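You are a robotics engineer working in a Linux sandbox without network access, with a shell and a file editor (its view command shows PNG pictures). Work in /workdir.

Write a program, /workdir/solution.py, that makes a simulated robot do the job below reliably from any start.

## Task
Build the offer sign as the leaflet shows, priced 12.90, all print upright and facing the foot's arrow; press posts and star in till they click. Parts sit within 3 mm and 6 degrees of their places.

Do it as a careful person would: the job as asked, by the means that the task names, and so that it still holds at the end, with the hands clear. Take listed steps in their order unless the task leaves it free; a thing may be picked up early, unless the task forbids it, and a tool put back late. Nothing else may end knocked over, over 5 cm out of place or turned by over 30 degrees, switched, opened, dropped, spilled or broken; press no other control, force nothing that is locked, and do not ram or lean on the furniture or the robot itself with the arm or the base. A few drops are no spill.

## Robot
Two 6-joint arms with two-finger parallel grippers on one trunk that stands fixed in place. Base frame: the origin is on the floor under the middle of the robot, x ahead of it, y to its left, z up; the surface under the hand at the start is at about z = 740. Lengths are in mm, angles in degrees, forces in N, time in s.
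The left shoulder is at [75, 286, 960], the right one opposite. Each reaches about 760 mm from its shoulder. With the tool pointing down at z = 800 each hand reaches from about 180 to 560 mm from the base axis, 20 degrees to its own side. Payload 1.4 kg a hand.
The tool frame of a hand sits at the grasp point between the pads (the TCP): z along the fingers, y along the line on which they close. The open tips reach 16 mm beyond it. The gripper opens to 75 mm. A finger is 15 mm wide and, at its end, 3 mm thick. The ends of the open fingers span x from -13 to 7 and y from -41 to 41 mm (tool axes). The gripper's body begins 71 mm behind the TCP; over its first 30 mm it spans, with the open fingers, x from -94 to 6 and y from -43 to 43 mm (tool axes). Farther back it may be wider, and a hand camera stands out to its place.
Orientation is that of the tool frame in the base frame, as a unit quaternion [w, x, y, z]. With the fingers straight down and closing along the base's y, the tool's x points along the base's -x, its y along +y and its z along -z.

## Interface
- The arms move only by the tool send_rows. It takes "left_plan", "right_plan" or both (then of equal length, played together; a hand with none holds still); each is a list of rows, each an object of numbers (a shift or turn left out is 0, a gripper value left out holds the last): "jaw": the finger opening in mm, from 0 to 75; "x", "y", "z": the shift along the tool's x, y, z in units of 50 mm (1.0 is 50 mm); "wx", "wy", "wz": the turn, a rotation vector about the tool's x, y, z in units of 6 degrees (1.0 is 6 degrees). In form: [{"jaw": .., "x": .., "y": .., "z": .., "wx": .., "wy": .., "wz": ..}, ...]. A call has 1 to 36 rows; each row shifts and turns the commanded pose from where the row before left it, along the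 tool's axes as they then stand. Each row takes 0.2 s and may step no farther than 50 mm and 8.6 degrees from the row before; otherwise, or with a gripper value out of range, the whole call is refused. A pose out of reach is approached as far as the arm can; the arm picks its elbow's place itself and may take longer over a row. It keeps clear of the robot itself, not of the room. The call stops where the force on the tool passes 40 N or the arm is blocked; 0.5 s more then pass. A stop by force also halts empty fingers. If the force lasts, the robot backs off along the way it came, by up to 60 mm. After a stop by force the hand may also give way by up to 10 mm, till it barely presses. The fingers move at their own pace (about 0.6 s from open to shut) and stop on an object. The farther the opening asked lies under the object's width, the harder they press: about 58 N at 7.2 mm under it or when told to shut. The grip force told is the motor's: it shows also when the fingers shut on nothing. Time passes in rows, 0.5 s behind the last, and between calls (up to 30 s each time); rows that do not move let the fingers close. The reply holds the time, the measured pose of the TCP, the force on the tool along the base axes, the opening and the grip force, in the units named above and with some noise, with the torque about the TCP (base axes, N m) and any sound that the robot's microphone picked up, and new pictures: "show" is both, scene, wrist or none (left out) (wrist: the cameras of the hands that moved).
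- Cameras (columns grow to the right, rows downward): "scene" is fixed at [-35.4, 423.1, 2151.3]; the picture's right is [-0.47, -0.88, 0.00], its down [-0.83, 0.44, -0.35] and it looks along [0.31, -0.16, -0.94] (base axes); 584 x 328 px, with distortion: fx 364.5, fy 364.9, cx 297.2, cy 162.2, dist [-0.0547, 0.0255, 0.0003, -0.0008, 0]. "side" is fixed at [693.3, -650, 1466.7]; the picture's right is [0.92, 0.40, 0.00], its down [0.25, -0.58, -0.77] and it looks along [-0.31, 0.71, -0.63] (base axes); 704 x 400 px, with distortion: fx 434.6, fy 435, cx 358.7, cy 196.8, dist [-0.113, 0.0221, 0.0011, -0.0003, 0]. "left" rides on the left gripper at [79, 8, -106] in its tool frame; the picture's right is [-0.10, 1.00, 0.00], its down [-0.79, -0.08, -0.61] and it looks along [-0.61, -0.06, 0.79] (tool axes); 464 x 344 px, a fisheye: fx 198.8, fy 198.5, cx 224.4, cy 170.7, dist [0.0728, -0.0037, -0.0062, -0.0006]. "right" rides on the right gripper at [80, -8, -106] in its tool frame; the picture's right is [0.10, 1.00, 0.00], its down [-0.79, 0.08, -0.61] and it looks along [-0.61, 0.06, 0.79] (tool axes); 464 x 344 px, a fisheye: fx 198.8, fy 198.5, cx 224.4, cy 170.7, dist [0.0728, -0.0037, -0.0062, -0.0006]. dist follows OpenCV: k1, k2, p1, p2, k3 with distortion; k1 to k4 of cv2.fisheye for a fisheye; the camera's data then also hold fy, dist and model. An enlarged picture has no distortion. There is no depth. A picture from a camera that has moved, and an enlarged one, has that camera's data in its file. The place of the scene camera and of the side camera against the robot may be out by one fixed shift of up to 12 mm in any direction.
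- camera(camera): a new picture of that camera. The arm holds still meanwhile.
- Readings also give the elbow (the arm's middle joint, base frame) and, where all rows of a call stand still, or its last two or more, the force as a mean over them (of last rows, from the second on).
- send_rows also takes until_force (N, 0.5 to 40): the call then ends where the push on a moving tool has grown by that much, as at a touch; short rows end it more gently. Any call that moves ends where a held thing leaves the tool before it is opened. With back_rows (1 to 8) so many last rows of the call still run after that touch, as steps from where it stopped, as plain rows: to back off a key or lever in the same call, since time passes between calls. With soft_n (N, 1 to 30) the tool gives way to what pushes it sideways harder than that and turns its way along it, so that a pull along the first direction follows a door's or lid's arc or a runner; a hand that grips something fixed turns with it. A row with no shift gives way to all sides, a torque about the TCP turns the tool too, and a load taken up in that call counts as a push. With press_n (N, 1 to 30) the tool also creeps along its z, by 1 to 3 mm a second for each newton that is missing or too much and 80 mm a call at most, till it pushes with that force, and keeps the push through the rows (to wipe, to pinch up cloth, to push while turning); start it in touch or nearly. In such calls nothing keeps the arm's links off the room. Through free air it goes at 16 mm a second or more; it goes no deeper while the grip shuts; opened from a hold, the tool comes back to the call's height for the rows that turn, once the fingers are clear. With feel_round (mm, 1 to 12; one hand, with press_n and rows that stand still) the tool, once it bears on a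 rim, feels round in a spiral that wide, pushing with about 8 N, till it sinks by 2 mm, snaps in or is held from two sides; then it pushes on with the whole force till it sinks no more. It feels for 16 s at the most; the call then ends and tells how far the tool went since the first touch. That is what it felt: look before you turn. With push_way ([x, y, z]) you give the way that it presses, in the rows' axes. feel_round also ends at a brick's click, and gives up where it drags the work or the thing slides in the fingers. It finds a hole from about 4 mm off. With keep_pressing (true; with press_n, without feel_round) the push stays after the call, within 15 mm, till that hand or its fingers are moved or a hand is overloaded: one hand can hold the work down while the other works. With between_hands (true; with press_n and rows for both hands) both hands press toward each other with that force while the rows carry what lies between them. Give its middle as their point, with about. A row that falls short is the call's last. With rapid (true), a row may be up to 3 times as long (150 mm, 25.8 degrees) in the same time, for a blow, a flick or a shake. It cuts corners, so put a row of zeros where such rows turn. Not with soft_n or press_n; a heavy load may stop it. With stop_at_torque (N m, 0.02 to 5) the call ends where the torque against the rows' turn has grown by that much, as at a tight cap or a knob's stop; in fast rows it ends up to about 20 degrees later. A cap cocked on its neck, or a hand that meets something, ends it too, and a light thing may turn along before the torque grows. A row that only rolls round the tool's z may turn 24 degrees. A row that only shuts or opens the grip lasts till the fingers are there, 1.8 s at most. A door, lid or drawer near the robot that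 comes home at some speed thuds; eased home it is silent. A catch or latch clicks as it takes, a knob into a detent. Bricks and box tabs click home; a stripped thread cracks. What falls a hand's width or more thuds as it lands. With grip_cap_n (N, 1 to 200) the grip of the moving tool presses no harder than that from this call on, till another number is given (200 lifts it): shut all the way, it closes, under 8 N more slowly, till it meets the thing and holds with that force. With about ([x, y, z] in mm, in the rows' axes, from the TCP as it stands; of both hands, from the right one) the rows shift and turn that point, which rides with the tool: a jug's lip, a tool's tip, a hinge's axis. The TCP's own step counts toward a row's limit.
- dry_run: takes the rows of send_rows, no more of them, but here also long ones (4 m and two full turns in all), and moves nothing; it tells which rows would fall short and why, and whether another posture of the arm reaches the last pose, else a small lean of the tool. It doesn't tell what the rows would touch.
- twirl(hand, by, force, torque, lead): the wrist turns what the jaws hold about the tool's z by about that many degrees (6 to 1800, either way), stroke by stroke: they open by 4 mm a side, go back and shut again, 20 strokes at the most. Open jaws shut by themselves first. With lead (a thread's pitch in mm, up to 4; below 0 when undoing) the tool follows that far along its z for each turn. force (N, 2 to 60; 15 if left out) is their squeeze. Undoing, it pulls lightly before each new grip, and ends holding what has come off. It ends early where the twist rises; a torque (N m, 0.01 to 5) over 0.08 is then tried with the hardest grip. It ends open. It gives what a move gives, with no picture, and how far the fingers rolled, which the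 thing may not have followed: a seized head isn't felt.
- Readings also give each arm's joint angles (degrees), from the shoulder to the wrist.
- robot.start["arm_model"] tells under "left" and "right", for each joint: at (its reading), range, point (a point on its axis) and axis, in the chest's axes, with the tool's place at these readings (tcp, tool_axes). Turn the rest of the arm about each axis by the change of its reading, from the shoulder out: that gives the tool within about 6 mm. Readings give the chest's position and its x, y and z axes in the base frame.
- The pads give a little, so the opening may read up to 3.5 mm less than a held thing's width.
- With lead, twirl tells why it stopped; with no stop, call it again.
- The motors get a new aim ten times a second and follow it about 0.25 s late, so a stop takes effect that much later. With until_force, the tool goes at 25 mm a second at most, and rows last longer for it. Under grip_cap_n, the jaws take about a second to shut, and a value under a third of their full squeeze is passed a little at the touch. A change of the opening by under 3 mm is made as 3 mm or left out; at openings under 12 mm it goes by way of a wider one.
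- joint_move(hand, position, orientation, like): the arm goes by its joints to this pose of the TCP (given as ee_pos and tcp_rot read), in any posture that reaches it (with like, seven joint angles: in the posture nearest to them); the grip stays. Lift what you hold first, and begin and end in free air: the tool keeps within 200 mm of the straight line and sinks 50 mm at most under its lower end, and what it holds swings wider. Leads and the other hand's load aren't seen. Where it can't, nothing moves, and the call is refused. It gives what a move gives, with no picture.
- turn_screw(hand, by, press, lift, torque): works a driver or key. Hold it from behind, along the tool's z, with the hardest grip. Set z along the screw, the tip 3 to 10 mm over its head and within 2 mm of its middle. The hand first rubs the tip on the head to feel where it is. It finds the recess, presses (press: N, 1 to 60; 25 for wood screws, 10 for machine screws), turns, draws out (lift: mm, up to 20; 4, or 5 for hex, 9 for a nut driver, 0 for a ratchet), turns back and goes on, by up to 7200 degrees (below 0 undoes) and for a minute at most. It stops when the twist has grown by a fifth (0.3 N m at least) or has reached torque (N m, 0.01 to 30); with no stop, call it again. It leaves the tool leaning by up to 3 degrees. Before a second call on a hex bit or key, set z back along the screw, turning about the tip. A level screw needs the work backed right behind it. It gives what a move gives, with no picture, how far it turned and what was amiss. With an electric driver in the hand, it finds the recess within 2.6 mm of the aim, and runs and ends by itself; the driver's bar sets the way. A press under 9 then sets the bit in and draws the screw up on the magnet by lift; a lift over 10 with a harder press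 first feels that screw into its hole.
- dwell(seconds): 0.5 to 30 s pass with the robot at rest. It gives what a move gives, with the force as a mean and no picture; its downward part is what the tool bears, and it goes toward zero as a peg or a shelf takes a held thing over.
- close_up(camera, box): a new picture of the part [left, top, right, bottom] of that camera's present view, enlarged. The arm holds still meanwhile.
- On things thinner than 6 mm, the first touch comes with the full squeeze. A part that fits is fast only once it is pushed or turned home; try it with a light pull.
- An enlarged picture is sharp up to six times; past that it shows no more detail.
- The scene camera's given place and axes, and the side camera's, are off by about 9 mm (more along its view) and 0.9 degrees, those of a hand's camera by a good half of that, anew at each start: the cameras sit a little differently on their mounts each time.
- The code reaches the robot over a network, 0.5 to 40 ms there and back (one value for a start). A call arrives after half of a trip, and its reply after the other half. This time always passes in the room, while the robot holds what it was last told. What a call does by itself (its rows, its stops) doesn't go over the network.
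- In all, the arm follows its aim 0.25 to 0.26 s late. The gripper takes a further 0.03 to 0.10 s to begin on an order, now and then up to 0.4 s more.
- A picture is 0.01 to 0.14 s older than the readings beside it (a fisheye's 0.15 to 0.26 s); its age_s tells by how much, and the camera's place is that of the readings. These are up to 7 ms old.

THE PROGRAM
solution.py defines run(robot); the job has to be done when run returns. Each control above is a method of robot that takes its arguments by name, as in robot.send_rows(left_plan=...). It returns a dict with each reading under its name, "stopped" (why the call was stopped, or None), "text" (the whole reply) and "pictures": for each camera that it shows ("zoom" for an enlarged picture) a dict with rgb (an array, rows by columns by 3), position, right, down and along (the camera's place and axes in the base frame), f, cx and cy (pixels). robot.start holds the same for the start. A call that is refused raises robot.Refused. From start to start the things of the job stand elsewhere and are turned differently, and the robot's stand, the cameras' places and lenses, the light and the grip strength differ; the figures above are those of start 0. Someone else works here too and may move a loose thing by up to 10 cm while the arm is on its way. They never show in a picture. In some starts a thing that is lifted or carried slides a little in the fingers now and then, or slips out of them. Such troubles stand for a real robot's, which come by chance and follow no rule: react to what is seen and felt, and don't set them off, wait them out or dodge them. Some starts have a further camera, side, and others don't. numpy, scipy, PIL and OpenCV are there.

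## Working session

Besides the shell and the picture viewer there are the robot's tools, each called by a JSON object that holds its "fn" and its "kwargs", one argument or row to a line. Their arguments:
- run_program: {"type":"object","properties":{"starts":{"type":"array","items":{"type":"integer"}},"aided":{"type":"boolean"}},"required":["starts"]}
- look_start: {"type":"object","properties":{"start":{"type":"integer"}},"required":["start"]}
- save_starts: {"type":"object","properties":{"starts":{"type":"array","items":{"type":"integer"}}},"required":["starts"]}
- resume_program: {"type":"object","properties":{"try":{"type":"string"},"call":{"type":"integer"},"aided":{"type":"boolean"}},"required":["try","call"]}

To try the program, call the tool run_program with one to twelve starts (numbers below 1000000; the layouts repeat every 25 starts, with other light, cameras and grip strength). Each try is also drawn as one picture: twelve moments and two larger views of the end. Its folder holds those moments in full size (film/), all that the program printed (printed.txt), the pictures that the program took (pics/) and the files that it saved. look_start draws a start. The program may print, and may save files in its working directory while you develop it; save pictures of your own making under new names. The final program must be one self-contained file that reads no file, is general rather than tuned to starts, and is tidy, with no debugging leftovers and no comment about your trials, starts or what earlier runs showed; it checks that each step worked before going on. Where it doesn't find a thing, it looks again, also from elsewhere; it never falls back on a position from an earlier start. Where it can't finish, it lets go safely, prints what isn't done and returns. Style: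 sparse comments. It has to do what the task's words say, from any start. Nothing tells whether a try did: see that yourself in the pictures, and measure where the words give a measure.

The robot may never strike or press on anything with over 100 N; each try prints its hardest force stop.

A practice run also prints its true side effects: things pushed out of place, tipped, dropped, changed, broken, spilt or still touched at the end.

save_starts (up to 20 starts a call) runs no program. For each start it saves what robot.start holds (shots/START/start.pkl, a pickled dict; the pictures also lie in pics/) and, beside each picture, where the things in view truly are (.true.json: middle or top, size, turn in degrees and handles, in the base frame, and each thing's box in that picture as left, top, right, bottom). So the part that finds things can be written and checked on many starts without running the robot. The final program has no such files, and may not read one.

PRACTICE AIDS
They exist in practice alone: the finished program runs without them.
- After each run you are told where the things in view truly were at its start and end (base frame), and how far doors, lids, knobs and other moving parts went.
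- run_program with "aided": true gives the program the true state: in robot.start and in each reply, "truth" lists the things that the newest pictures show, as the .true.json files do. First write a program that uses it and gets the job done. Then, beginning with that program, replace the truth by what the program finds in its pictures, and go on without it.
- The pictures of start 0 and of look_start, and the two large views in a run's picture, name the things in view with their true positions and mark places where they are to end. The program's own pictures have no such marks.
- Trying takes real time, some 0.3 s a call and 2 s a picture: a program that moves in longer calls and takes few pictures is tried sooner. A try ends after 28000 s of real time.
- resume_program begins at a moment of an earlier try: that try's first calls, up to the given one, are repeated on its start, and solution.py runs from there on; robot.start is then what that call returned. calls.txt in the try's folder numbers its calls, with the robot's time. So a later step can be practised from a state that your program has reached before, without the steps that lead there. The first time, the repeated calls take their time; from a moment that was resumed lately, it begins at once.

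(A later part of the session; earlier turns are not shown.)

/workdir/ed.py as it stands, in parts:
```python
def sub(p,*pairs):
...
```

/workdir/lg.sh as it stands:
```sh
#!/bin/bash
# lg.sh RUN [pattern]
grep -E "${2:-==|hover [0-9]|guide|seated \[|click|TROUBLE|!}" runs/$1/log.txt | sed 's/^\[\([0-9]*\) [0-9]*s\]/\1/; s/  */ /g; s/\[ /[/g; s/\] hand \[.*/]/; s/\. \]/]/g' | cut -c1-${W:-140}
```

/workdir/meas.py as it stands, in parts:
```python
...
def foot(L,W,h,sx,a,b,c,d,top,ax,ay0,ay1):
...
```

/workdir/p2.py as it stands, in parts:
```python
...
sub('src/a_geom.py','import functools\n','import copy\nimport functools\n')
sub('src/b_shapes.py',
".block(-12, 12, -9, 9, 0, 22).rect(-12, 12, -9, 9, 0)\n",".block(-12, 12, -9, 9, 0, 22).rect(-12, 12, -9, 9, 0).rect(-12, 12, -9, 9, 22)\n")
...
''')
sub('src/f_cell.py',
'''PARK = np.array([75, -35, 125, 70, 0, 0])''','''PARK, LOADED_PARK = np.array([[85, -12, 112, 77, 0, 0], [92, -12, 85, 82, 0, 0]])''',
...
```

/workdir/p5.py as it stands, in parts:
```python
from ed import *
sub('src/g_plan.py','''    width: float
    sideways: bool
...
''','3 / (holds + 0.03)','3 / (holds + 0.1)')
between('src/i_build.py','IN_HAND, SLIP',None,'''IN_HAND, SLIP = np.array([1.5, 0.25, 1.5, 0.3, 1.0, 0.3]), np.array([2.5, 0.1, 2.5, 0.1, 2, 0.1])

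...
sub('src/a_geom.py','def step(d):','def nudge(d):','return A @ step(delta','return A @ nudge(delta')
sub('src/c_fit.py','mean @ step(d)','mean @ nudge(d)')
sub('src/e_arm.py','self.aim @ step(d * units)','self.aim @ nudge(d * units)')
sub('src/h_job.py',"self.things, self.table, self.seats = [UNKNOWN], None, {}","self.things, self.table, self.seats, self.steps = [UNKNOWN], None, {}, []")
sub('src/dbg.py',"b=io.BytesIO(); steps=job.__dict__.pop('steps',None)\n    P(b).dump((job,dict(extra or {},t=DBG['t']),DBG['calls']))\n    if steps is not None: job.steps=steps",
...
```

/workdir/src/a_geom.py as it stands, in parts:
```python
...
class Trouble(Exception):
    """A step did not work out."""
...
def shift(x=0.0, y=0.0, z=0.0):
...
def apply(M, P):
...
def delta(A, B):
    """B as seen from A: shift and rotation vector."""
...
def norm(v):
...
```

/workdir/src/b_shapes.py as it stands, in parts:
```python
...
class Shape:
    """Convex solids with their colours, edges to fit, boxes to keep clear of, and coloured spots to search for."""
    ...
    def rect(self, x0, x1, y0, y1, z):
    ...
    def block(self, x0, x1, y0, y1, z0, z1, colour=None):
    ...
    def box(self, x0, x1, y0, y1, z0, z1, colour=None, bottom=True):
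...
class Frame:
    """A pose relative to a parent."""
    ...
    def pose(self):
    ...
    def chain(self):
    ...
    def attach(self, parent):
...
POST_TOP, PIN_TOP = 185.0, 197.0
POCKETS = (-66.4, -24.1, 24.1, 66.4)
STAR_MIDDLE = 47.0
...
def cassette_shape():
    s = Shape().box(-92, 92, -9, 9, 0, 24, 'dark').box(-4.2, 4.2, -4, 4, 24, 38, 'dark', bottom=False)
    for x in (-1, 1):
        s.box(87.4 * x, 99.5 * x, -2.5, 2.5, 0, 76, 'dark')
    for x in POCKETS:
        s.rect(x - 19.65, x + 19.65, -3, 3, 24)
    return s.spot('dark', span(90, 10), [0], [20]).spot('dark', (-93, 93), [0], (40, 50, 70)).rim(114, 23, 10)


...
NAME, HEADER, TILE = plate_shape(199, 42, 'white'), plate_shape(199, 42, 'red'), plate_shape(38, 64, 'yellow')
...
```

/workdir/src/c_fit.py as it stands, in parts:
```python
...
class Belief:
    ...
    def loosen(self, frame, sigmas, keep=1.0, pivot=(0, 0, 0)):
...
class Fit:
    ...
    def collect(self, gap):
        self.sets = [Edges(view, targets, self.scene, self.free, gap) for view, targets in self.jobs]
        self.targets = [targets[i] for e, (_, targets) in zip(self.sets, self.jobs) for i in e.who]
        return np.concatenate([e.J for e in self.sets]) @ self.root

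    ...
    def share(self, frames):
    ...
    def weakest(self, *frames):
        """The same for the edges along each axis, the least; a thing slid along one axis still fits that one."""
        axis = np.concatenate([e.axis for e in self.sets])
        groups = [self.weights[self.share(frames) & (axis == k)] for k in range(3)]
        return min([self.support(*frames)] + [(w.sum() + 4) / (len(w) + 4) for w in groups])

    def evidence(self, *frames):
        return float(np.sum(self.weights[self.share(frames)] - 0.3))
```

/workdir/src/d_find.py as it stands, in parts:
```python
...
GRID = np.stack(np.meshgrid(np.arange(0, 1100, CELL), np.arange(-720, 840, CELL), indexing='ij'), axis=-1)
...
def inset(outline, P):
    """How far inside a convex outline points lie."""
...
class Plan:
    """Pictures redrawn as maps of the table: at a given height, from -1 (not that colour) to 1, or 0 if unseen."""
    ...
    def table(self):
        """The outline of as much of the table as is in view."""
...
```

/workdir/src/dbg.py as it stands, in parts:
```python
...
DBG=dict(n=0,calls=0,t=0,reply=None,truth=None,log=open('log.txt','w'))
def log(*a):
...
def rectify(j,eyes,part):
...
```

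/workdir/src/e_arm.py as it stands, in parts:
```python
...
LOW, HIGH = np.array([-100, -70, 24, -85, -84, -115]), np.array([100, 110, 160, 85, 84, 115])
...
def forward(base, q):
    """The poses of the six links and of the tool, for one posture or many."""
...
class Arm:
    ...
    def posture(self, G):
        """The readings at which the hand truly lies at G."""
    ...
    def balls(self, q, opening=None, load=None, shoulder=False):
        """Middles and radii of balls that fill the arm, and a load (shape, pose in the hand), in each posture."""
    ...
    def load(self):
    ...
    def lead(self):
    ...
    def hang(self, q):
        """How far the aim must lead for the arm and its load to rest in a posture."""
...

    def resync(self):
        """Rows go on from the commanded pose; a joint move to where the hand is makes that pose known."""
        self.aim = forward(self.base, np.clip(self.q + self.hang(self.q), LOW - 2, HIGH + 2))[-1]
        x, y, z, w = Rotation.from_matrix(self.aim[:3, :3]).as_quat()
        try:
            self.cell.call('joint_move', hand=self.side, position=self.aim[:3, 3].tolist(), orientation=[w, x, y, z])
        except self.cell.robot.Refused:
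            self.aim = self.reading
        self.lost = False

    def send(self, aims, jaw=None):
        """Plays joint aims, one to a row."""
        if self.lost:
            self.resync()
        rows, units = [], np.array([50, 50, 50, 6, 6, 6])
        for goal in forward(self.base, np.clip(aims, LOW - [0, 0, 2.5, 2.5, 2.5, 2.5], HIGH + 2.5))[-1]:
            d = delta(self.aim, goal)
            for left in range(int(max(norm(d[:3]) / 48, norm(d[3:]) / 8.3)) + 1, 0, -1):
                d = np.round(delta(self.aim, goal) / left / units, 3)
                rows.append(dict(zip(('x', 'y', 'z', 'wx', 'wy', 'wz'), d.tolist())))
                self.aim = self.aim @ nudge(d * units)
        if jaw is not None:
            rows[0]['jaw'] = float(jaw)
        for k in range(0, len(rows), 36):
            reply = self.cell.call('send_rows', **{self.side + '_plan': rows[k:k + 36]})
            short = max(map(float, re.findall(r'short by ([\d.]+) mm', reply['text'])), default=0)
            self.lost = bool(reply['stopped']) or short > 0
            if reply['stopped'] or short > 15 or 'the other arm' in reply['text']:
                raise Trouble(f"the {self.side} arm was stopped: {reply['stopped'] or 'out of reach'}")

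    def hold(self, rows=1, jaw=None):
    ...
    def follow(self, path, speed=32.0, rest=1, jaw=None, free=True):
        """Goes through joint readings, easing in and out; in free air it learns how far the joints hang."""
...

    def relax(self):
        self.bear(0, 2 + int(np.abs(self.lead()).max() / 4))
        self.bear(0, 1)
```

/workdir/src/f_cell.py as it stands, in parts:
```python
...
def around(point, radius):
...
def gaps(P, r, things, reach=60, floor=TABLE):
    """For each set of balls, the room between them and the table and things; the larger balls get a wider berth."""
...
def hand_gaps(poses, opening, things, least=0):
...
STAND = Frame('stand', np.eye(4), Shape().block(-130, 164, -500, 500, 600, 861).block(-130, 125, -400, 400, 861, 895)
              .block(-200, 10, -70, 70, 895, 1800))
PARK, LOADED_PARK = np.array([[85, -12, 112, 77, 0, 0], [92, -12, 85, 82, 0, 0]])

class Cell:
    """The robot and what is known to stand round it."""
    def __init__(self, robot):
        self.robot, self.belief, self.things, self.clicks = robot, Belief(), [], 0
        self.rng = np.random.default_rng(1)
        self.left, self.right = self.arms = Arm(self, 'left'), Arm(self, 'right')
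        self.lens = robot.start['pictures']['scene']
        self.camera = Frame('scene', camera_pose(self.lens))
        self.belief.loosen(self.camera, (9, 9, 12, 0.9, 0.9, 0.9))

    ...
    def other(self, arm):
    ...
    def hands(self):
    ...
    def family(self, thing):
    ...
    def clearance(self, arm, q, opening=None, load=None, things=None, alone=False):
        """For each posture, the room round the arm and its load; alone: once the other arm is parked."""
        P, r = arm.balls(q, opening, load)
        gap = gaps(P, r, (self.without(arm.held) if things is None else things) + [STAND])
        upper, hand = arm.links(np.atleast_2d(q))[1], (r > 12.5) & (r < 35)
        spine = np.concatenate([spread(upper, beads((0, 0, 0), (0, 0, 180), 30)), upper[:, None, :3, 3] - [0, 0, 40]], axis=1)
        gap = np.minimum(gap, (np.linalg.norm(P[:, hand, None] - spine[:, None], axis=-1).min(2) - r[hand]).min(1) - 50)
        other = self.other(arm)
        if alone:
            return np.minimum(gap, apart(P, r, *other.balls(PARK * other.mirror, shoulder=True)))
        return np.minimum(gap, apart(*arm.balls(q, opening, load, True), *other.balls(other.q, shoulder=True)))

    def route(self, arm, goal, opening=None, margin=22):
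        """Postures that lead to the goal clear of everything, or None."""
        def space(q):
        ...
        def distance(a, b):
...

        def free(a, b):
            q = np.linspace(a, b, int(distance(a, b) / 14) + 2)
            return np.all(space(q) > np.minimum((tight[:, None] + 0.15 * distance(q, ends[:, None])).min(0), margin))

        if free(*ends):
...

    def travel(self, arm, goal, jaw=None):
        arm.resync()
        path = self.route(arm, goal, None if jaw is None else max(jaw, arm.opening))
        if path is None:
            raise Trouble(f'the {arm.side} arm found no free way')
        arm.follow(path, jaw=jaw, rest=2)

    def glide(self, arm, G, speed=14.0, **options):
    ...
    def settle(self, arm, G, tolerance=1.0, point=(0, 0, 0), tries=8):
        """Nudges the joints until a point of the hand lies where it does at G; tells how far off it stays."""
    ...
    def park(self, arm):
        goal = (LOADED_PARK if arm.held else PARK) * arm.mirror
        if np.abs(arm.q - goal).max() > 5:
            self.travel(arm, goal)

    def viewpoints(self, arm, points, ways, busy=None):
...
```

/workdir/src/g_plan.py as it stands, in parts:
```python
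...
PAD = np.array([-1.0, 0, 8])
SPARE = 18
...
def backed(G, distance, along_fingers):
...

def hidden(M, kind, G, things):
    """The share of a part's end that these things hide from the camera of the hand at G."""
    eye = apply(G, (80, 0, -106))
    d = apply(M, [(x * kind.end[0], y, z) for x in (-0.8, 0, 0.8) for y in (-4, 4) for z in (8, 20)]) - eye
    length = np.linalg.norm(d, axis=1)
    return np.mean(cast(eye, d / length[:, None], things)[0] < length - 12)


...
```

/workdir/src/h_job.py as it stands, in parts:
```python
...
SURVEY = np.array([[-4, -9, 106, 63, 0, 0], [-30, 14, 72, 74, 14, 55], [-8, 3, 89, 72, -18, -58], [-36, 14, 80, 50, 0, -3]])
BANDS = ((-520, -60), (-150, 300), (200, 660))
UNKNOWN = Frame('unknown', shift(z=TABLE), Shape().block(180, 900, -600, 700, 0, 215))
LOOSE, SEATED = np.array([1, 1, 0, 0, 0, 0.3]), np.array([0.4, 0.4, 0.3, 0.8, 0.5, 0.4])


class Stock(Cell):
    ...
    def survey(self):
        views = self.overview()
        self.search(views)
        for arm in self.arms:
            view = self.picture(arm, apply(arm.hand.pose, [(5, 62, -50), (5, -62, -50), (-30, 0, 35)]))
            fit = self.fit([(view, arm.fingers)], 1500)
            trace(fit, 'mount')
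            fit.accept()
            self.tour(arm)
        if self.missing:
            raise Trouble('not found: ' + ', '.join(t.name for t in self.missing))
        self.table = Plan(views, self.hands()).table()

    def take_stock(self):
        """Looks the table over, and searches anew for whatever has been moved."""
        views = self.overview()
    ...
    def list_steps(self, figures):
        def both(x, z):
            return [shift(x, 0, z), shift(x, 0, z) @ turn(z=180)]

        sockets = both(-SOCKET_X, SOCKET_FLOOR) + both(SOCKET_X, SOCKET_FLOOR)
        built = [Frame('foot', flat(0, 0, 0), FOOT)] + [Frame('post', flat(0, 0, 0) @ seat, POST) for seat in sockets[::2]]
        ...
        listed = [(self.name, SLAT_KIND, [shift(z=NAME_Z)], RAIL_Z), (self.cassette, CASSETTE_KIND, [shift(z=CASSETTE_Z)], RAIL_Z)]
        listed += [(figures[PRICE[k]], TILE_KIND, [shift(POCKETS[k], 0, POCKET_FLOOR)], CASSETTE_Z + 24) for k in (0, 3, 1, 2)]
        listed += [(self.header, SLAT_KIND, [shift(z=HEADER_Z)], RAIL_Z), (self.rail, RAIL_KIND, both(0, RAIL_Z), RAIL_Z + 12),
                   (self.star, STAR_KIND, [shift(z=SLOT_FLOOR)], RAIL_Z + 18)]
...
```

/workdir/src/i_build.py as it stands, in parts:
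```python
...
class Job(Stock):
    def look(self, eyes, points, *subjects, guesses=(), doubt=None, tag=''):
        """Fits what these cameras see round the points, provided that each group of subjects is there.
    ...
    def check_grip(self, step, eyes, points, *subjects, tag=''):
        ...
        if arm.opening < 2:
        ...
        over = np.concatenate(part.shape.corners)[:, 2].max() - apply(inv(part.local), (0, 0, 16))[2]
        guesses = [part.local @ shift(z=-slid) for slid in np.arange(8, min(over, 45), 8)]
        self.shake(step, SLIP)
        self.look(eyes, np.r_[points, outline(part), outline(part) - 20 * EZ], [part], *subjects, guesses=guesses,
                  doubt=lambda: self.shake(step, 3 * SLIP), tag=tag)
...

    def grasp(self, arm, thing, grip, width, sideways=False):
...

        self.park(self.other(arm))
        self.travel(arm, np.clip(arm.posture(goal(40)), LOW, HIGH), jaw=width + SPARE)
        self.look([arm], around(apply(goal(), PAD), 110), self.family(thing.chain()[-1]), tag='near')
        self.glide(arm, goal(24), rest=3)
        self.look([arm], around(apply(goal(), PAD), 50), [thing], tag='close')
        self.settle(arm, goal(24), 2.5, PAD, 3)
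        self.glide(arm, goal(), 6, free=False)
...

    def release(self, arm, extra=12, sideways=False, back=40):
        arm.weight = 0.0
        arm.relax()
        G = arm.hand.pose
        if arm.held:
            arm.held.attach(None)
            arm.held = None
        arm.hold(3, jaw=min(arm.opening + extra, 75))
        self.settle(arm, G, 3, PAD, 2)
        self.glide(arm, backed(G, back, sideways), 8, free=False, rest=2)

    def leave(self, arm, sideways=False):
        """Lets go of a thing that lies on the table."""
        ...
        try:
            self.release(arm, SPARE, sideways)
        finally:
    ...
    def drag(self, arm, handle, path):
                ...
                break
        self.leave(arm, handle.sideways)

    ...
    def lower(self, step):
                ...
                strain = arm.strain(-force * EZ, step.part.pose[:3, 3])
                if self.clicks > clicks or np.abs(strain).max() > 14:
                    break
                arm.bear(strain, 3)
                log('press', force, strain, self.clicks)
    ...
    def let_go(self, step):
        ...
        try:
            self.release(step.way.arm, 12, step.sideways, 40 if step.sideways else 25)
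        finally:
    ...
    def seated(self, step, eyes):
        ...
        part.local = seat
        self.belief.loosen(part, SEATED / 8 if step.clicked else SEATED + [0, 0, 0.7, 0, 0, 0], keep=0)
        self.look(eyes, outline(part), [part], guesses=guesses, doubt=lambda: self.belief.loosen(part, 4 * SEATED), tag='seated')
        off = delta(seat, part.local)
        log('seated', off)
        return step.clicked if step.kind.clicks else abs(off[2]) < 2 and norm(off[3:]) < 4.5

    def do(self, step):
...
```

```bash
cd /workdir; cat > p6.py <<'E'
from ed import *
sub('src/b_shapes.py',
"""    s = Shape().box(-92, 92, -9, 9, 0, 24, 'dark').box(-4.2, 4.2, -4, 4, 24, 38, 'dark', bottom=False)
""","""    s = Shape().box(-92, 92, -9, 9, 0, POCKET_TOP, 'dark').box(-4.2, 4.2, -4, 4, POCKET_TOP, 36.5, 'dark', bottom=False)
""","s.rect(x - 19.65, x + 19.65, -3, 3, 24)","s.rect(x - 19.65, x + 19.65, -3, 3, POCKET_TOP)",
"POCKETS = (-66.4, -24.1, 24.1, 66.4)","POCKETS, POCKET_TOP = (-66.4, -24.1, 24.1, 66.4), 22.0")
sub('src/h_job.py',"CASSETTE_Z + 24)","CASSETTE_Z + POCKET_TOP)","(200, 660))","(200, 720))",
"""        self.table = Plan(views, self.hands()).table()
""","""        self.table = Plan(views, self.hands()).table()
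        self.walls.local[:2, 3] = np.maximum(GRID[inset(self.table, GRID) > 0].max(0) - 10, self.walls.local[:2, 3])
        log('walls', self.walls.local[:2, 3])
""")
sub('src/c_fit.py',"""        axis = np.concatenate([e.axis for e in self.sets])
        groups = [self.weights[self.share(frames) & (axis == k)] for k in range(3)]""","""        groups = [self.weights[self.share(frames) & (self.axis == k)] for k in range(3)]""",
"""        return float(np.sum(self.weights[self.share(frames)] - 0.3))""",
'''        """How well the pictures bear out these frames' height: upright edges can only speak against it."""
        gain = self.weights - 0.3
        return float(np.where(self.axis == 2, np.minimum(gain, 0), gain)[self.share(frames)].sum())''',
"""        return np.concatenate([e.J for e in self.sets]) @ self.root""","""        self.axis = np.concatenate([e.axis for e in self.sets])
        return np.concatenate([e.J for e in self.sets]) @ self.root""")
sub('src/e_arm.py',
"""        self.aim = forward(self.base, np.clip(self.q + self.hang(self.q), LOW - 2, HIGH + 2))[-1]
        x, y, z, w""","""        self.aim = self.at_rest()
        x, y, z, w""",
"""    def resync(self):""","""    def at_rest(self):
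        return forward(self.base, np.clip(self.q + self.hang(self.q), LOW - 2, HIGH + 2))[-1]

    def resync(self):""",
"""    def send(self, aims, jaw=None):
        \"\"\"Plays joint aims, one to a row.\"\"\"""","""    def send(self, aims, jaw=None):
        \"\"\"Plays joint aims, one to a row; the jaws move once the hand is under way.\"\"\"""",
"rows[0]['jaw'] = float(jaw)","rows[(len(rows) - 1) // 3]['jaw'] = float(jaw)",
"""            if reply['stopped'] or short > 15""","""            if self.lost:
                self.aim = self.at_rest()
            if reply['stopped'] or short > 15 or self.lost and k + 36 < len(rows)""")
sub('src/f_cell.py',
"PARK, LOADED_PARK = np.array([[85, -12, 112, 77, 0, 0], [92, -12, 85, 82, 0, 0]])",
"""WALLS = Shape().block(0, 200, -2000, 200, 0, 2000).block(-1000, 200, 0, 200, 0, 2000)  # behind the table and at its left end
PARKS = np.array([[92, -30, 100, 82, 0, 0], [92, -30, 100, 82, 0, 90], [60, -30, 100, 82, 0, 0], [30, -30, 100, 82, 0, 0]])""",
"""        self.rng = np.random.default_rng(1)
""","""        self.rng, self.walls = np.random.default_rng(1), Frame('walls', shift(850, 560), WALLS)
""",
"else things) + [STAND])","else things) + [STAND, self.walls])",
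"other.balls(PARK * other.mirror","other.balls(PARKS[0] * other.mirror",
"""        def free(a, b):
            q = np.linspace(a, b, int(distance(a, b) / 14) + 2)
            return np.all(space(q) > np.minimum((tight[:, None] + 0.15 * distance(q, ends[:, None])).min(0), margin))
""","""        def free(a, b):
            q = np.linspace(a, b, int(distance(a, b) / 14) + 2)
            return np.all(space(q) > np.minimum((tight[:, None] + margin / 150 * distance(q, ends[:, None])).min(0), margin))
""",
"""    def travel(self, arm, goal, jaw=None):
        arm.resync()
        path = self.route(arm, goal, None if jaw is None else max(jaw, arm.opening))
        if path is None:
            raise Trouble(f'the {arm.side} arm found no free way')
        arm.follow(path, jaw=jaw, rest=2)
""","""    def travel(self, arm, *goals, jaw=None):
        \"\"\"Takes the arm to the first of these postures that it finds a way to.\"\"\"
        arm.resync()
        for margin, goal in itertools.product((22, 10), goals):
            path = self.route(arm, goal, max(jaw or 0, arm.opening), margin)
            if path:
                return arm.follow(path, jaw=jaw, rest=2)
        raise Trouble(f'the {arm.side} arm found no free way')
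""",
"""        goal = (LOADED_PARK if arm.held else PARK) * arm.mirror
        if np.abs(arm.q - goal).max() > 5:
            self.travel(arm, goal)
""","""        goals = [q for q in PARKS * arm.mirror if self.clearance(arm, q, load=arm.load(), alone=True)[0] > 12]
        if not goals or np.abs(arm.q - goals[0]).max() > 5:
            self.travel(arm, *goals)
""")
sub('src/i_build.py',
"""        guesses = [part.local @ shift(z=-slid) for slid in np.arange(8, min(over, 45), 8)]
""","""        guesses = [part.local @ shift(z=-slid) for slid in np.arange(8, min(over, 45), 8)]
        guesses += [shift(x=slid) @ part.local for slid in (-24, -12, 12, 24) if slid * arm.hand.pose[2, 0] < 6]
""",
"""        self.park(self.other(arm))
        self.travel(arm, np.clip(arm.posture(goal(40)), LOW, HIGH), jaw=width + SPARE)
        self.look([arm], around(apply(goal(), PAD), 110), self.family(thing.chain()[-1]), tag='near')
        self.glide(arm, goal(24), rest=3)
        self.look([arm], around(apply(goal(), PAD), 50), [thing], tag='close')
""","""        def doubt():
            self.belief.loosen(thing, 3 * (SEATED if thing.parent else LOOSE))

        self.park(self.other(arm))
        self.travel(arm, np.clip(arm.posture(clear_of(thing, goal(), 40, sideways)), LOW, HIGH), jaw=width + SPARE)
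        self.belief.loosen(thing, WOBBLE * (thing.shape is TILE))
        self.look([arm], around(apply(goal(), PAD), 110), self.family(thing.chain()[-1]), tag='near')
        self.glide(arm, goal(24), rest=3)
        self.look([arm], around(apply(goal(), PAD), 50), [thing], doubt=doubt, tag='close')
""",
"""    def release(self, arm, extra=12, sideways=False, back=40):
        arm.weight = 0.0
        arm.relax()
        G = arm.hand.pose
        if arm.held:
            arm.held.attach(None)
            arm.held = None
        arm.hold(3, jaw=min(arm.opening + extra, 75))
        self.settle(arm, G, 3, PAD, 2)
        self.glide(arm, backed(G, back, sideways), 8, free=False, rest=2)
""","""    def release(self, arm, thing, extra, sideways):
        \"\"\"Opens the fingers and draws them off the thing that they are on.\"\"\"
        arm.weight = 0.0
        arm.relax()
        G = arm.hand.pose
        arm.held.attach(None)
        arm.held = None
        arm.hold(3, jaw=min(arm.opening + extra, 75))
        self.settle(arm, G, 3, PAD, 2)
        goal = clear_of(thing, G, 30, sideways)
        self.glide(arm, goal, 8, free=False, rest=2)
        self.settle(arm, goal, 6, PAD, 3)
""",
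"""    def leave(self, arm, sideways=False):""","""    def leave(self, arm, handle=None):""",
"self.release(arm, SPARE, sideways)","self.release(arm, handle.thing if handle else thing, SPARE, bool(handle and handle.sideways))",
"self.leave(arm, handle.sideways)","self.leave(arm, handle)",
"self.release(step.way.arm, 12, step.sideways, 40 if step.sideways else 25)","self.release(step.way.arm, part, 12, step.sideways)",
"""                if self.clicks > clicks or np.abs(strain).max() > 14:
                    break
""","""                if self.clicks > clicks or not arm.can_bear(strain) or gaps(*arm.balls(arm.q + strain), [STAND], floor=0)[0] < -5:
                    break
""",
"""SEATED + [0, 0, 0.7, 0, 0, 0], keep=0)""","""SEATED + [0, 0, 0.7, 0, 0, 0] + WOBBLE * (part.shape is TILE), keep=0)""",
"""        off = delta(seat, part.local)
        log('seated', off)
        return step.clicked if step.kind.clicks else abs(off[2]) < 2 and norm(off[3:]) < 4.5
""","""        off = delta(self.foot.pose @ step.way.seat, part.pose)
        log('seated', off, delta(seat, part.local))
        return step.clicked if step.kind.clicks else min(off[2], delta(seat, part.local)[2] + 1) < 2.5 and norm(off[3:]) < 5.5
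""")
sub('src/e_arm.py',"""    def relax(self):""","""    def can_bear(self, strain):
        \"\"\"An aim that leads by more than this is taken for a blocked arm.\"\"\"
        here, there = forward(self.base, np.array([self.q, self.q + strain]))[-1]
        return np.abs(strain).max() < 12.4 and norm((there - here)[:3, 3]) < 105

    def relax(self):""")
sub('src/h_job.py',"np.array([0.4, 0.4, 0.3, 0.8, 0.5, 0.4])\n","np.array([0.4, 0.4, 0.3, 0.8, 0.5, 0.4])\nWOBBLE = np.array([0, 0, 0, 1.5, 0, 0])  # of a tile in its slot\n")
sub('src/g_plan.py',"""def hidden(""","""def clear_of(thing, G, least, along_fingers):
    \"\"\"The hand backed from G till the thing is no longer between its fingers.\"\"\"
    poses = np.array([backed(G, distance, along_fingers) for distance in range(least, 130, 10)])
    return poses[np.argmax(np.r_[hand_gaps(poses[:-1], 0, [thing]) > 8, True])]


def hidden(""")
open('/workdir/src/dbg.py','a').write('''
_glide=Cell.glide
def glide(self,arm,G,*a,**k):
    _glide(self,arm,G,*a,**k); d=apply(arm.hand.pose,PAD)-apply(G,PAD)
    if norm(d)>7: log('   glide miss',arm.side,d,'want',arm.posture(G),'q',arm.q,'lead',arm.lead(),'bias',arm.bias)
Cell.glide=glide
_seated=Job.seated
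def seated(self,step,eyes):
    r=_seated(self,step,eyes)
    if DBG.get('rect') and step.part.name in DBG['rect']: rectify(self,eyes,step.part)
    return r
Job.seated=seated
DBG['rect']=['price cassette']
''')
E
python3 p6.py && grep -n "PARK\b" src/*.py; python3 mk.py src/dbg.py ex/e6.py && python3 t2.py 6 12
```

```text
6 [ 546. -121.  163.] -> [330. 102. 110.] L14 [('l', 40), ('l', 5)] t 4 20 post r m22 x0 z95 y90 p58 r0 s0 | post r m20 x0 z172 y90 p45 r0 s0 | name l m16 x40 z32 y180 p-0 r0 s36
12 [ 723. -119.  173.] -> [295.  68. -90.] L9 [('r', 39), ('l', 38)] t 3 8 post r m24 x0 z145 y-0 p30 r0 s0 | post r m24 x0 z145 y90 p30 r0 s0 | name l m16 x-40 z32 y-0 p-0 r0 s36
```

{"fn": "run_program", "kwargs": {
  "starts": [1,3,5,6,9,12],
  "aided": true
}}

```text
start 1: the program ran to its end; ended at 1148 s after 651 calls; force stops 0; side effects: none; picture: runs/036_start1/film.png
truly, at the start (base frame, mm): sign foot middle [463.0, 50.0, 757.0], turned 78.0 degrees; name slat middle [522.0, 376.0, 769.0], turned -77.0 degrees; header slat middle [575.0, 389.0, 769.0], turned -77.0 degrees; price cassette middle [359.0, 323.0, 778.0], turned -77.0 degrees; figure nine tile middle [477.0, -215.0, 780.0], turned -87.0 degrees; figure one tile middle [484.0, -355.0, 780.0], turned -87.0 degrees; figure zero tile middle [541.0, -212.0, 780.0], turned -87.0 degrees; figure two tile middle [544.0, -281.0, 780.0], turned -87.0 degrees; top rail middle [314.0, 8.0, 749.0], turned -104.0 degrees; sign post middle [703.0, -273.0, 846.0], turned -127.0 degrees; sign post middle [751.0, -208.0, 846.0], turned -127.0 degrees; sale star middle [468.0, 363.0, 788.0], turned -77.0 degrees; figure five tile middle [481.0, -285.0, 780.0], turned -87.0 degrees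; tile block middle [513.0, -283.0, 751.0], turned -87.0 degrees; figure seven tile middle [548.0, -351.0, 780.0], turned -87.0 degrees; slat block middle [522.0, 376.0, 750.0], turned -77.0 degrees
truly, at the end (base frame, mm): sign foot middle [379.0, 68.0, 757.0], turned 79.0 degrees; name slat middle [522.0, 376.0, 769.0], turned -77.0 degrees; header slat middle [575.0, 389.0, 769.0], turned -77.0 degrees; price cassette middle [359.0, 323.0, 778.0], turned -77.0 degrees; figure nine tile middle [477.0, -215.0, 780.0], turned -87.0 degrees; figure one tile middle [484.0, -355.0, 780.0], turned -87.0 degrees; figure zero tile middle [541.0, -212.0, 780.0], turned -87.0 degrees; figure two tile middle [544.0, -281.0, 780.0], turned -87.0 degrees; top rail middle [352.0, -281.0, 749.0], turned -100.0 degrees; sign post middle [703.0, -273.0, 846.0], turned -127.0 degrees; sign post middle [360.0, -36.0, 851.0], turned -101.0 degrees; sale star middle [468.0, 363.0, 788.0], turned -77.0 degrees; figure five tile middle [481.0, -285.0, 780.0], turned -87.0 degrees; tile block middle [513.0, -283.0, 751.0], turned -87.0 degrees; figure seven tile middle [548.0, -351.0, 780.0], turned -87.0 degrees; post block middle [727.0, -240.0, 757.0], turned -127.0 degrees
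[202 404s] TROUBLE the post does not go home
[296 559s] TROUBLE the post does not go home
[380 702s] TROUBLE the post does not go home
[466 847s] TROUBLE the post does not go home
[558 996s] TROUBLE the post does not go home
[651 1148s] TROUBLE the post does not go home
[651 1148s] GAVE UP the post does not go home

start 3: the program ran to its end; ended at 340 s after 168 calls; force stops 0; side effects: none; picture: runs/036_start3/film.png
truly, at the start (base frame, mm): sign foot middle [529.0, 158.0, 757.0], turned -24.0 degrees; name slat middle [547.0, 434.0, 769.0], turned -70.0 degrees; header slat middle [598.0, 452.0, 769.0], turned -70.0 degrees; price cassette middle [378.0, 407.0, 778.0], turned -76.0 degrees; figure nine tile middle [400.0, -184.0, 780.0], turned -79.0 degrees; figure one tile middle [427.0, -322.0, 780.0], turned -79.0 degrees; figure zero tile middle [463.0, -172.0, 780.0], turned -79.0 degrees; figure two tile middle [476.0, -241.0, 780.0], turned -79.0 degrees; top rail middle [637.0, -144.0, 749.0], turned -106.0 degrees; sign post middle [737.0, -314.0, 846.0], turned -99.0 degrees; sign post middle [749.0, -235.0, 846.0], turned -99.0 degrees; sale star middle [495.0, 415.0, 788.0], turned -70.0 degrees; figure five tile middle [413.0, -253.0, 780.0], turned -79.0 degrees; tile block middle [445.0, -247.0, 751.0], turned -79.0 degrees; figure seven tile middle [490.0, -309.0, 780.0], turned -79.0 degrees
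truly, at the end (base frame, mm): sign foot middle [376.0, 87.0, 757.0], turned -77.0 degrees; name slat middle [547.0, 434.0, 769.0], turned -70.0 degrees; header slat middle [598.0, 452.0, 769.0], turned -70.0 degrees; price cassette middle [378.0, 407.0, 778.0], turned -76.0 degrees; figure nine tile middle [400.0, -184.0, 780.0], turned -79.0 degrees; figure one tile middle [427.0, -322.0, 780.0], turned -79.0 degrees; figure zero tile middle [463.0, -172.0, 780.0], turned -79.0 degrees; figure two tile middle [476.0, -241.0, 780.0], turned -79.0 degrees; top rail middle [637.0, -144.0, 749.0], turned -106.0 degrees; sign post middle [457.0, 274.0, 752.0], turned -46.0 degrees; sign post middle [400.0, -16.0, 851.0], turned -77.0 degrees; sale star middle [495.0, 415.0, 788.0], turned -70.0 degrees; slat block middle [547.0, 434.0, 750.0], turned -70.0 degrees
[163 335s] TROUBLE the right arm was stopped: stopped in row 31 (right hand): the held thing left the tool; the commanded pose is now the measured one
[168 340s] 
    if not st.done: checkpoint(j,'step%d'%k,dict(figs=j.figures)); j.persist(j.do,st)
                                                                   ~~~~~~~~~^^^^^^^^^
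  File "solution.py", line 2070, in persist
    self.retreat(arm)
    ~~~~~~~~~~~~^^^^^
  File "solution.py", line 2056, in retreat
    raise Dropped(f'the {arm.held.name} was dropped')
<run_path>.Dropped: the post was dropped

start 5: the program ran to its end; ended at 1729 s after 1275 calls; force stops 0; side effects: sign head is still touched; picture: runs/036_start5/film.png
truly, at the start (base frame, mm): sign foot middle [340.0, 16.0, 757.0], turned 43.0 degrees; name slat middle [480.0, 297.0, 769.0], turned -100.0 degrees; header slat middle [535.0, 288.0, 769.0], turned -100.0 degrees; price cassette middle [239.0, 313.0, 778.0], turned -96.0 degrees; figure nine tile middle [307.0, -181.0, 780.0], turned -105.0 degrees; figure one tile middle [270.0, -317.0, 780.0], turned -105.0 degrees; figure zero tile middle [369.0, -198.0, 780.0], turned -105.0 degrees; figure two tile middle [350.0, -266.0, 780.0], turned -105.0 degrees; top rail middle [555.0, -90.0, 749.0], turned 100.0 degrees; sign post middle [695.0, -253.0, 846.0], turned -64.0 degrees; sign post middle [659.0, -181.0, 846.0], turned -64.0 degrees; sale star middle [426.0, 306.0, 788.0], turned -100.0 degrees; figure five tile middle [288.0, -249.0, 780.0], turned -105.0 degrees; tile block middle [319.0, -257.0, 751.0], turned -105.0 degrees; figure seven tile middle [332.0, -333.0, 780.0], turned -105.0 degrees; slat block middle [480.0, 297.0, 750.0], turned -100.0 degrees
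truly, at the end (base frame, mm): sign foot middle [349.0, 79.0, 757.0], turned -4.0 degrees; name slat middle [349.0, 79.0, 795.0], turned -5.0 degrees; header slat middle [423.0, 68.0, 975.0], turned -5.0 degrees; price cassette middle [349.0, 78.0, 854.0], turned -4.0 degrees; figure nine tile middle [373.0, 76.0, 856.0], turned -4.0 degrees; figure one tile middle [282.0, 83.0, 856.0], turned -4.0 degrees; figure zero tile middle [416.0, 73.0, 856.0], turned -4.0 degrees; figure two tile middle [326.0, 80.0, 856.0], turned -4.0 degrees; top rail middle [555.0, -90.0, 749.0], turned 100.0 degrees; sign post middle [243.0, 87.0, 851.0], turned -5.0 degrees; sign post middle [454.0, 70.0, 851.0], turned -4.0 degrees; sale star middle [426.0, 306.0, 788.0], turned -99.0 degrees; figure five tile middle [288.0, -249.0, 780.0], turned -105.0 degrees; tile block middle [319.0, -257.0, 751.0], turned -105.0 degrees; slat block middle [480.0, 297.0, 750.0], turned -99.0 degrees; figure seven tile middle [332.0, -333.0, 780.0], turned -105.0 degrees
[604 1001s] TROUBLE the header slat does not go in
[752 1156s] TROUBLE the header slat does not go in
[891 1304s] TROUBLE the header slat does not go in
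[997 1429s] TROUBLE the header slat does not go in
[1127 1574s] TROUBLE the header slat does not go in
[1275 1729s] TROUBLE the header slat does not go in
[1275 1729s] GAVE UP the header slat does not go in

start 6: the program ran to its end; ended at 489 s after 267 calls; force stops 0; side effects: none; picture: runs/036_start6/film.png
truly, at the start (base frame, mm): sign foot middle [546.0, -121.0, 757.0], turned 163.0 degrees; name slat middle [554.0, 270.0, 769.0], turned -94.0 degrees; header slat middle [609.0, 267.0, 769.0], turned -94.0 degrees; price cassette middle [436.0, 280.0, 778.0], turned -95.0 degrees; figure nine tile middle [425.0, -261.0, 780.0], turned -92.0 degrees; figure one tile middle [419.0, -401.0, 780.0], turned -92.0 degrees; figure zero tile middle [488.0, -264.0, 780.0], turned -92.0 degrees; figure two tile middle [485.0, -334.0, 780.0], turned -92.0 degrees; top rail middle [526.0, 63.0, 749.0], turned 8.0 degrees; sign post middle [643.0, -470.0, 846.0], turned -129.0 degrees; sign post middle [693.0, -408.0, 846.0], turned -129.0 degrees; sale star middle [499.0, 274.0, 788.0], turned -94.0 degrees; figure five tile middle [422.0, -331.0, 780.0], turned -92.0 degrees; figure seven tile middle [482.0, -404.0, 780.0], turned -92.0 degrees; slat block middle [554.0, 270.0, 750.0], turned -94.0 degrees; tile block middle [454.0, -332.0, 751.0], turned -92.0 degrees
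truly, at the end (base frame, mm): sign foot middle [439.0, 18.0, 757.0], turned 110.0 degrees; name slat middle [554.0, 270.0, 769.0], turned -94.0 degrees; header slat middle [609.0, 267.0, 769.0], turned -94.0 degrees; price cassette middle [436.0, 280.0, 778.0], turned -95.0 degrees; figure nine tile middle [425.0, -261.0, 780.0], turned -92.0 degrees; figure one tile middle [419.0, -401.0, 780.0], turned -92.0 degrees; figure zero tile middle [488.0, -264.0, 780.0], turned -92.0 degrees; figure two tile middle [485.0, -334.0, 780.0], turned -92.0 degrees; top rail middle [560.0, 466.0, 749.0], turned 0.0 degrees; sign post middle [476.0, -82.0, 851.0], turned -70.0 degrees; sign post middle [402.0, 117.0, 851.0], turned -69.0 degrees; sale star middle [499.0, 274.0, 788.0], turned -94.0 degrees
[226 426s] TROUBLE no hand can bring the name slat to its seat
[239 455s] TROUBLE no hand can bring the name slat to its seat
[246 464s] TROUBLE no hand can bring the name slat to its seat
[253 472s] TROUBLE no hand can bring the name slat to its seat
[260 481s] TROUBLE no hand can bring the name slat to its seat
[267 489s] TROUBLE no hand can bring the name slat to its seat
[267 489s] GAVE UP no hand can bring the name slat to its seat

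start 9: the program ran to its end; ended at 858 s after 490 calls; force stops 0; side effects: none; picture: runs/036_start9/film.png
truly, at the start (base frame, mm): sign foot middle [540.0, 65.0, 757.0], turned 58.0 degrees; name slat middle [478.0, 427.0, 769.0], turned -65.0 degrees; header slat middle [528.0, 450.0, 769.0], turned -65.0 degrees; price cassette middle [304.0, 296.0, 778.0], turned -84.0 degrees; figure nine tile middle [400.0, -184.0, 780.0], turned -62.0 degrees; figure one tile middle [465.0, -308.0, 780.0], turned -62.0 degrees; figure zero tile middle [457.0, -154.0, 780.0], turned -62.0 degrees; figure two tile middle [490.0, -216.0, 780.0], turned -62.0 degrees; top rail middle [385.0, 120.0, 749.0], turned -91.0 degrees; sign post middle [748.0, -204.0, 846.0], turned -58.0 degrees; sign post middle [705.0, -137.0, 846.0], turned -58.0 degrees; sale star middle [428.0, 404.0, 788.0], turned -65.0 degrees; figure five tile middle [433.0, -246.0, 780.0], turned -62.0 degrees; tile block middle [461.0, -231.0, 751.0], turned -62.0 degrees; figure seven tile middle [522.0, -278.0, 780.0], turned -62.0 degrees; slat block middle [478.0, 427.0, 750.0], turned -65.0 degrees
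truly, at the end (base frame, mm): sign foot middle [384.0, 65.0, 757.0], turned 81.0 degrees; name slat middle [384.0, 66.0, 795.0], turned 81.0 degrees; header slat middle [528.0, 450.0, 769.0], turned -65.0 degrees; price cassette middle [384.0, 65.0, 854.0], turned 81.0 degrees; figure nine tile middle [400.0, -184.0, 780.0], turned -62.0 degrees; figure one tile middle [374.0, -1.0, 856.0], turned 81.0 degrees; figure zero tile middle [457.0, -154.0, 780.0], turned -62.0 degrees; figure two tile middle [490.0, -216.0, 780.0], turned -62.0 degrees; top rail middle [367.0, 361.0, 749.0], turned -60.0 degrees; sign post middle [367.0, -39.0, 851.0], turned -99.0 degrees; sign post middle [400.0, 170.0, 851.0], turned -99.0 degrees; sale star middle [428.0, 404.0, 788.0], turned -65.0 degrees
[172 309s] TROUBLE the right arm was stopped: out of reach
[450 792s] TROUBLE no hand can bring the tile to its seat
[462 821s] TROUBLE no hand can bring the tile to its seat
[469 830s] TROUBLE no hand can bring the tile to its seat
[476 839s] TROUBLE no hand can bring the tile to its seat
[483 848s] TROUBLE no hand can bring the tile to its seat
[490 858s] TROUBLE no hand can bring the tile to its seat
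[490 858s] GAVE UP no hand can bring the tile to its seat

start 12: the program ran to its end; ended at 2193 s after 1366 calls; force stops 0; side effects: sign rail is still touched; picture: runs/036_start12/film.png
truly, at the start (base frame, mm): sign foot middle [723.0, -119.0, 757.0], turned 173.0 degrees; name slat middle [495.0, 272.0, 769.0], turned -85.0 degrees; header slat middle [550.0, 278.0, 769.0], turned -85.0 degrees; price cassette middle [376.0, 324.0, 778.0], turned -95.0 degrees; figure nine tile middle [385.0, -121.0, 780.0], turned -89.0 degrees; figure one tile middle [388.0, -261.0, 780.0], turned -89.0 degrees; figure zero tile middle [449.0, -120.0, 780.0], turned -89.0 degrees; figure two tile middle [450.0, -190.0, 780.0], turned -89.0 degrees; top rail middle [399.0, 44.0, 749.0], turned 173.0 degrees; sign post middle [590.0, -434.0, 846.0], turned -64.0 degrees; sign post middle [555.0, -362.0, 846.0], turned -64.0 degrees; sale star middle [441.0, 267.0, 788.0], turned -85.0 degrees; figure five tile middle [386.0, -191.0, 780.0], turned -89.0 degrees; tile block middle [418.0, -191.0, 751.0], turned -89.0 degrees; figure seven tile middle [452.0, -260.0, 780.0], turned -89.0 degrees; slat block middle [495.0, 272.0, 750.0], turned -85.0 degrees
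truly, at the end (base frame, mm): sign foot middle [353.0, 99.0, 757.0], turned 120.0 degrees; name slat middle [353.0, 100.0, 795.0], turned 120.0 degrees; header slat middle [352.0, 99.0, 913.0], turned 120.0 degrees; price cassette middle [353.0, 98.0, 854.0], turned 120.0 degrees; figure nine tile middle [341.0, 119.0, 856.0], turned 120.0 degrees; figure one tile middle [386.0, 40.0, 856.0], turned 120.0 degrees; figure zero tile middle [319.0, 156.0, 856.0], turned 120.0 degrees; figure two tile middle [364.0, 78.0, 856.0], turned 120.0 degrees; top rail middle [390.0, 32.0, 972.0], turned 119.0 degrees; sign post middle [406.0, 7.0, 851.0], turned -60.0 degrees; sign post middle [300.0, 191.0, 851.0], turned -60.0 degrees; sale star middle [441.0, 267.0, 788.0], turned -85.0 degrees; figure five tile middle [386.0, -191.0, 780.0], turned -89.0 degrees; slat block middle [495.0, 272.0, 750.0], turned -85.0 degrees; tile block middle [418.0, -191.0, 751.0], turned -89.0 degrees; figure seven tile middle [452.0, -260.0, 780.0], turned -89.0 degrees
[90 184s] TROUBLE the foot is not between the fingers
[117 232s] TROUBLE the foot is not between the fingers
[141 276s] TROUBLE the foot is not between the fingers
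[158 312s] TROUBLE the foot is not where it was
[722 1256s] TROUBLE the header slat does not go in
[802 1370s] TROUBLE the header slat does not go in
[867 1479s] TROUBLE the header slat does not go in
[984 1663s] TROUBLE the top rail does not go in
[1066 1774s] TROUBLE the top rail does not go in
[1162 1896s] TROUBLE the top rail does not go in
[1231 1998s] TROUBLE the top rail does not go in
[1294 2093s] TROUBLE the top rail does not go in
[1366 2193s] TROUBLE the top rail does not go in
[1366 2193s] GAVE UP the top rail does not go in
```

```bash
cd /workdir; W=170 ./lg.sh 036_start1 '==|foot goal|in hand|seated \[|press|TROUBLE|!|stock \[|glide miss|guide' | sed -n 1,34p; echo; W=200 ./lg.sh 036_start9 '==|foot goal|seated \[|press|TROUBLE|!|stock \[|glide miss' | sed -n 1,40p
```

```text
45 foot goal [382.5 67.5 80]
59 in hand [1.3 0. 1.8 -0. -0.4 -0.1]
62 in hand [1.4 0.1 1.9 -0. -0.6 -0.1]
97 foot goal None
97 == post right m20 x0 z120 yaw90 p82 r0 s0 [1. 1.]
114 in hand [-0.7 -3. 0.8 -1.6 -0. -0]
121 in hand [-0.9 -0.7 0.2 0.2 0.1 -0]
131 guide -3 1 1 0 0 0 1.5 [-6.1 -1.1 1.4] [-7.4 6.9 -0.4]
132 guide -6 0 1 0 1 1 2 [-0.2 1.2 8] [-7.8 6.1 0]
133 guide -7 0 0 0 0.8 0.8 2.5 [-0.5 -1. 10.7] [-0.7 1.1 -0.3]
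134 guide -22 0 0 0 0 0 3 [0.4 0.5 18.9] [0.7 0.3 -0.3]
135 press 8 [0. 2. 1.3 5. -3.4 -0.1] 0
136 press 13 [0. 3.3 2.2 8.3 -5.3 -0.2] 0
137 press 17 [0. 4.3 2.8 11. -6.8 -0.2] 0
138 ! send_rows None ['heard: snap']
144 seated [-0.2 0.1 -0.1 -0. -0.1 -0.1] [-0.2 0.1 -0.1 -0. -0.1 -0.1]
144 == post left m24 x0 z145 yaw90 p15 r0 s0 [1. 1.]
160 guide -22 0 0 0 0 0 3 [1.4 -1.5 21.8] [-0.1 -0.1 -0.3]
161 press 8 [0. 2.5 1.5 0.8 -0.1 0] 1
162 press 13 [0. 4. 2.5 1.3 -0.1 0.1] 1
163 press 17 [0. 5.3 3.3 1.8 -0.2 0.1] 1
164 press 20 [0. 6.2 3.9 2.2 -0.2 0.1] 1
165 press 23 [0. 7.1 4.5 2.5 -0.3 0.1] 1
166 press 26 [0. 8. 5. 2.6 -0.3 0.1] 1
172 seated [-0.1 0.1 -0.7 -0.3 -0.2 -0.4] [-0.1 0.1 -0.7 -0.3 -0.2 -0.4]
172 == post left m24 x0 z145 yaw90 p15 r0 s0 [1. 1.]
190 guide -22 0 0 0 0 0 3 [2.1 -0.2 22.4] [-0.3 -0.5 -0.7]
191 press 8 [0. 2.5 1.5 0.8 -0.2 0.1] 1
192 press 13 [0. 4.1 2.5 1.4 -0.3 0.1] 1
193 press 17 [0. 5.3 3.3 2.1 -0.4 0.2] 1
194 press 20 [0. 6.3 3.9 2.7 -0.4 0.2] 1
195 press 23 [0. 7.2 4.5 2.8 -0.5 0.2] 1
196 press 26 [0. 8.1 5.1 3.1 -0.5 0.2] 1
200 glide miss left [-2.1 2.9 -7.5] want [-49.8 34.4 60.8 72.4 -8.3 -33.7] q [-49.7 34.6 62.1 72. -8.3 -33.5] lead [-0.1 -0.6 -1.2 0.9 -0.3 -0.3] bias [0. 0.2 0.6 -0. 0.1

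46 foot goal [382.5 67.5 80]
96 foot goal None
96 == post right m22 x0 z95 yaw90 p58 r0 s0 [1. -1.]
129 glide miss right [1.9 3.9 7.8] want [69.8 52.2 66.5 28.7 63.4 64.5] q [69.9 51.9 65.9 28.1 63.9 64.7] lead [-0.3 0.1 0.1 -0.4 0.1 0.4] bias [0. 0.1 -0.5 0.2 -0. 0.1]
144 glide miss right [2.9 3.3 9.6] want [70. 52. 65.9 29.7 63.5 64.2] q [70. 51.6 65. 29.4 64.2 64.2] lead [0. -0.7 0.4 -0.6 -0. 0.5] bias [0. 0.1 -0.5 0.2 -0. 0.1]
163 press 8 [0. 3.1 1.8 2.6 -5.2 0] 0
164 press 13 [0. 5.1 2.9 4.3 -8.4 0.1] 0
170 seated [0.1 0.5 0.9 -0. -0.1 -0.1] [0.1 0.5 0.9 -0. -0.1 -0.1]
170 == post left m25 x0 z145 yaw-0 p0 r0 s0 [1. 1.]
172 ! send_rows None ['right hand out of reach, approached as far as the arm can: row 6 (row 6: the arm would meet the other arm; short by 7.0 mm and 1.0 degrees)']
172 TROUBLE the right arm was stopped: out of reach
185 == post left m25 x0 z145 yaw-0 p0 r0 s0 [1. 1.]
204 press 8 [0. 2. 1.3 -0.5 1.8 -0] 0
205 press 13 [0. 3.2 2.2 -0.9 2.9 -0] 0
206 press 17 [0. 4.2 2.9 -1.1 3.7 -0] 0
207 ! send_rows None ['heard: snap']
207 press 20 [0. 5. 3.4 -1.3 4.4 -0] 1
213 seated [0. 0. -0. -0.1 -0. 0] [0. 0. -0. -0.1 -0. 0]
213 == post right m22 x0 z95 yaw90 p70 r0 s0 [-1. 1.]
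249 press 8 [0. 2. 1.4 4.4 -4.8 0] 1
255 seated [0. 0.5 0.8 -0. -0.1 0.1] [0. 0.5 0.8 -0. -0.1 0.1]
255 == post left m24 x0 z145 yaw90 p15 r0 s0 [1. 1.]
270 press 8 [0. 2.5 1.6 0.9 -0.1 0.1] 1
271 press 13 [0. 4.1 2.5 1.5 -0.2 0.1] 1
272 ! send_rows None ['heard: snap']
272 press 17 [0. 5.4 3.3 2. -0.2 0.1] 2
278 seated [-0. 0. -0. -0. -0.1 0] [-0. 0. -0. -0. -0.1 0]
278 == name slat left m14 x-40 z32 yaw-0 p10 r0 s30 [1. 0.]
328 seated [-0. -0.1 1.1 -0.7 -0.1 0.1] [-0. -0.1 1.1 -0.7 -0.1 0.1]
328 == price cassette left m17 x25 z14 yaw180 p15 r0 s24 [1. 0.]
367 seated [0.4 -0.6 -0.1 0. 0.1 -0.1] [0.4 -0.6 -0.1 0. 0.1 -0.1]
368 == tile right m24 x0 z58 yaw-0 p0 r0 s0 [-1. 1.]
450 seated [-0.3 -0.5 0.4 0.3 -0. -0.2] [-1. -0.3 0.1 0.1 -0.3 0.1]
450 foot goal None
450 TROUBLE no hand can bring the tile to its seat
462 foot goal None
462 TROUBLE no hand can bring the tile to its seat
469 foot goal None
469 TROUBLE no hand can bring the tile to its seat
476 foot goal None
```

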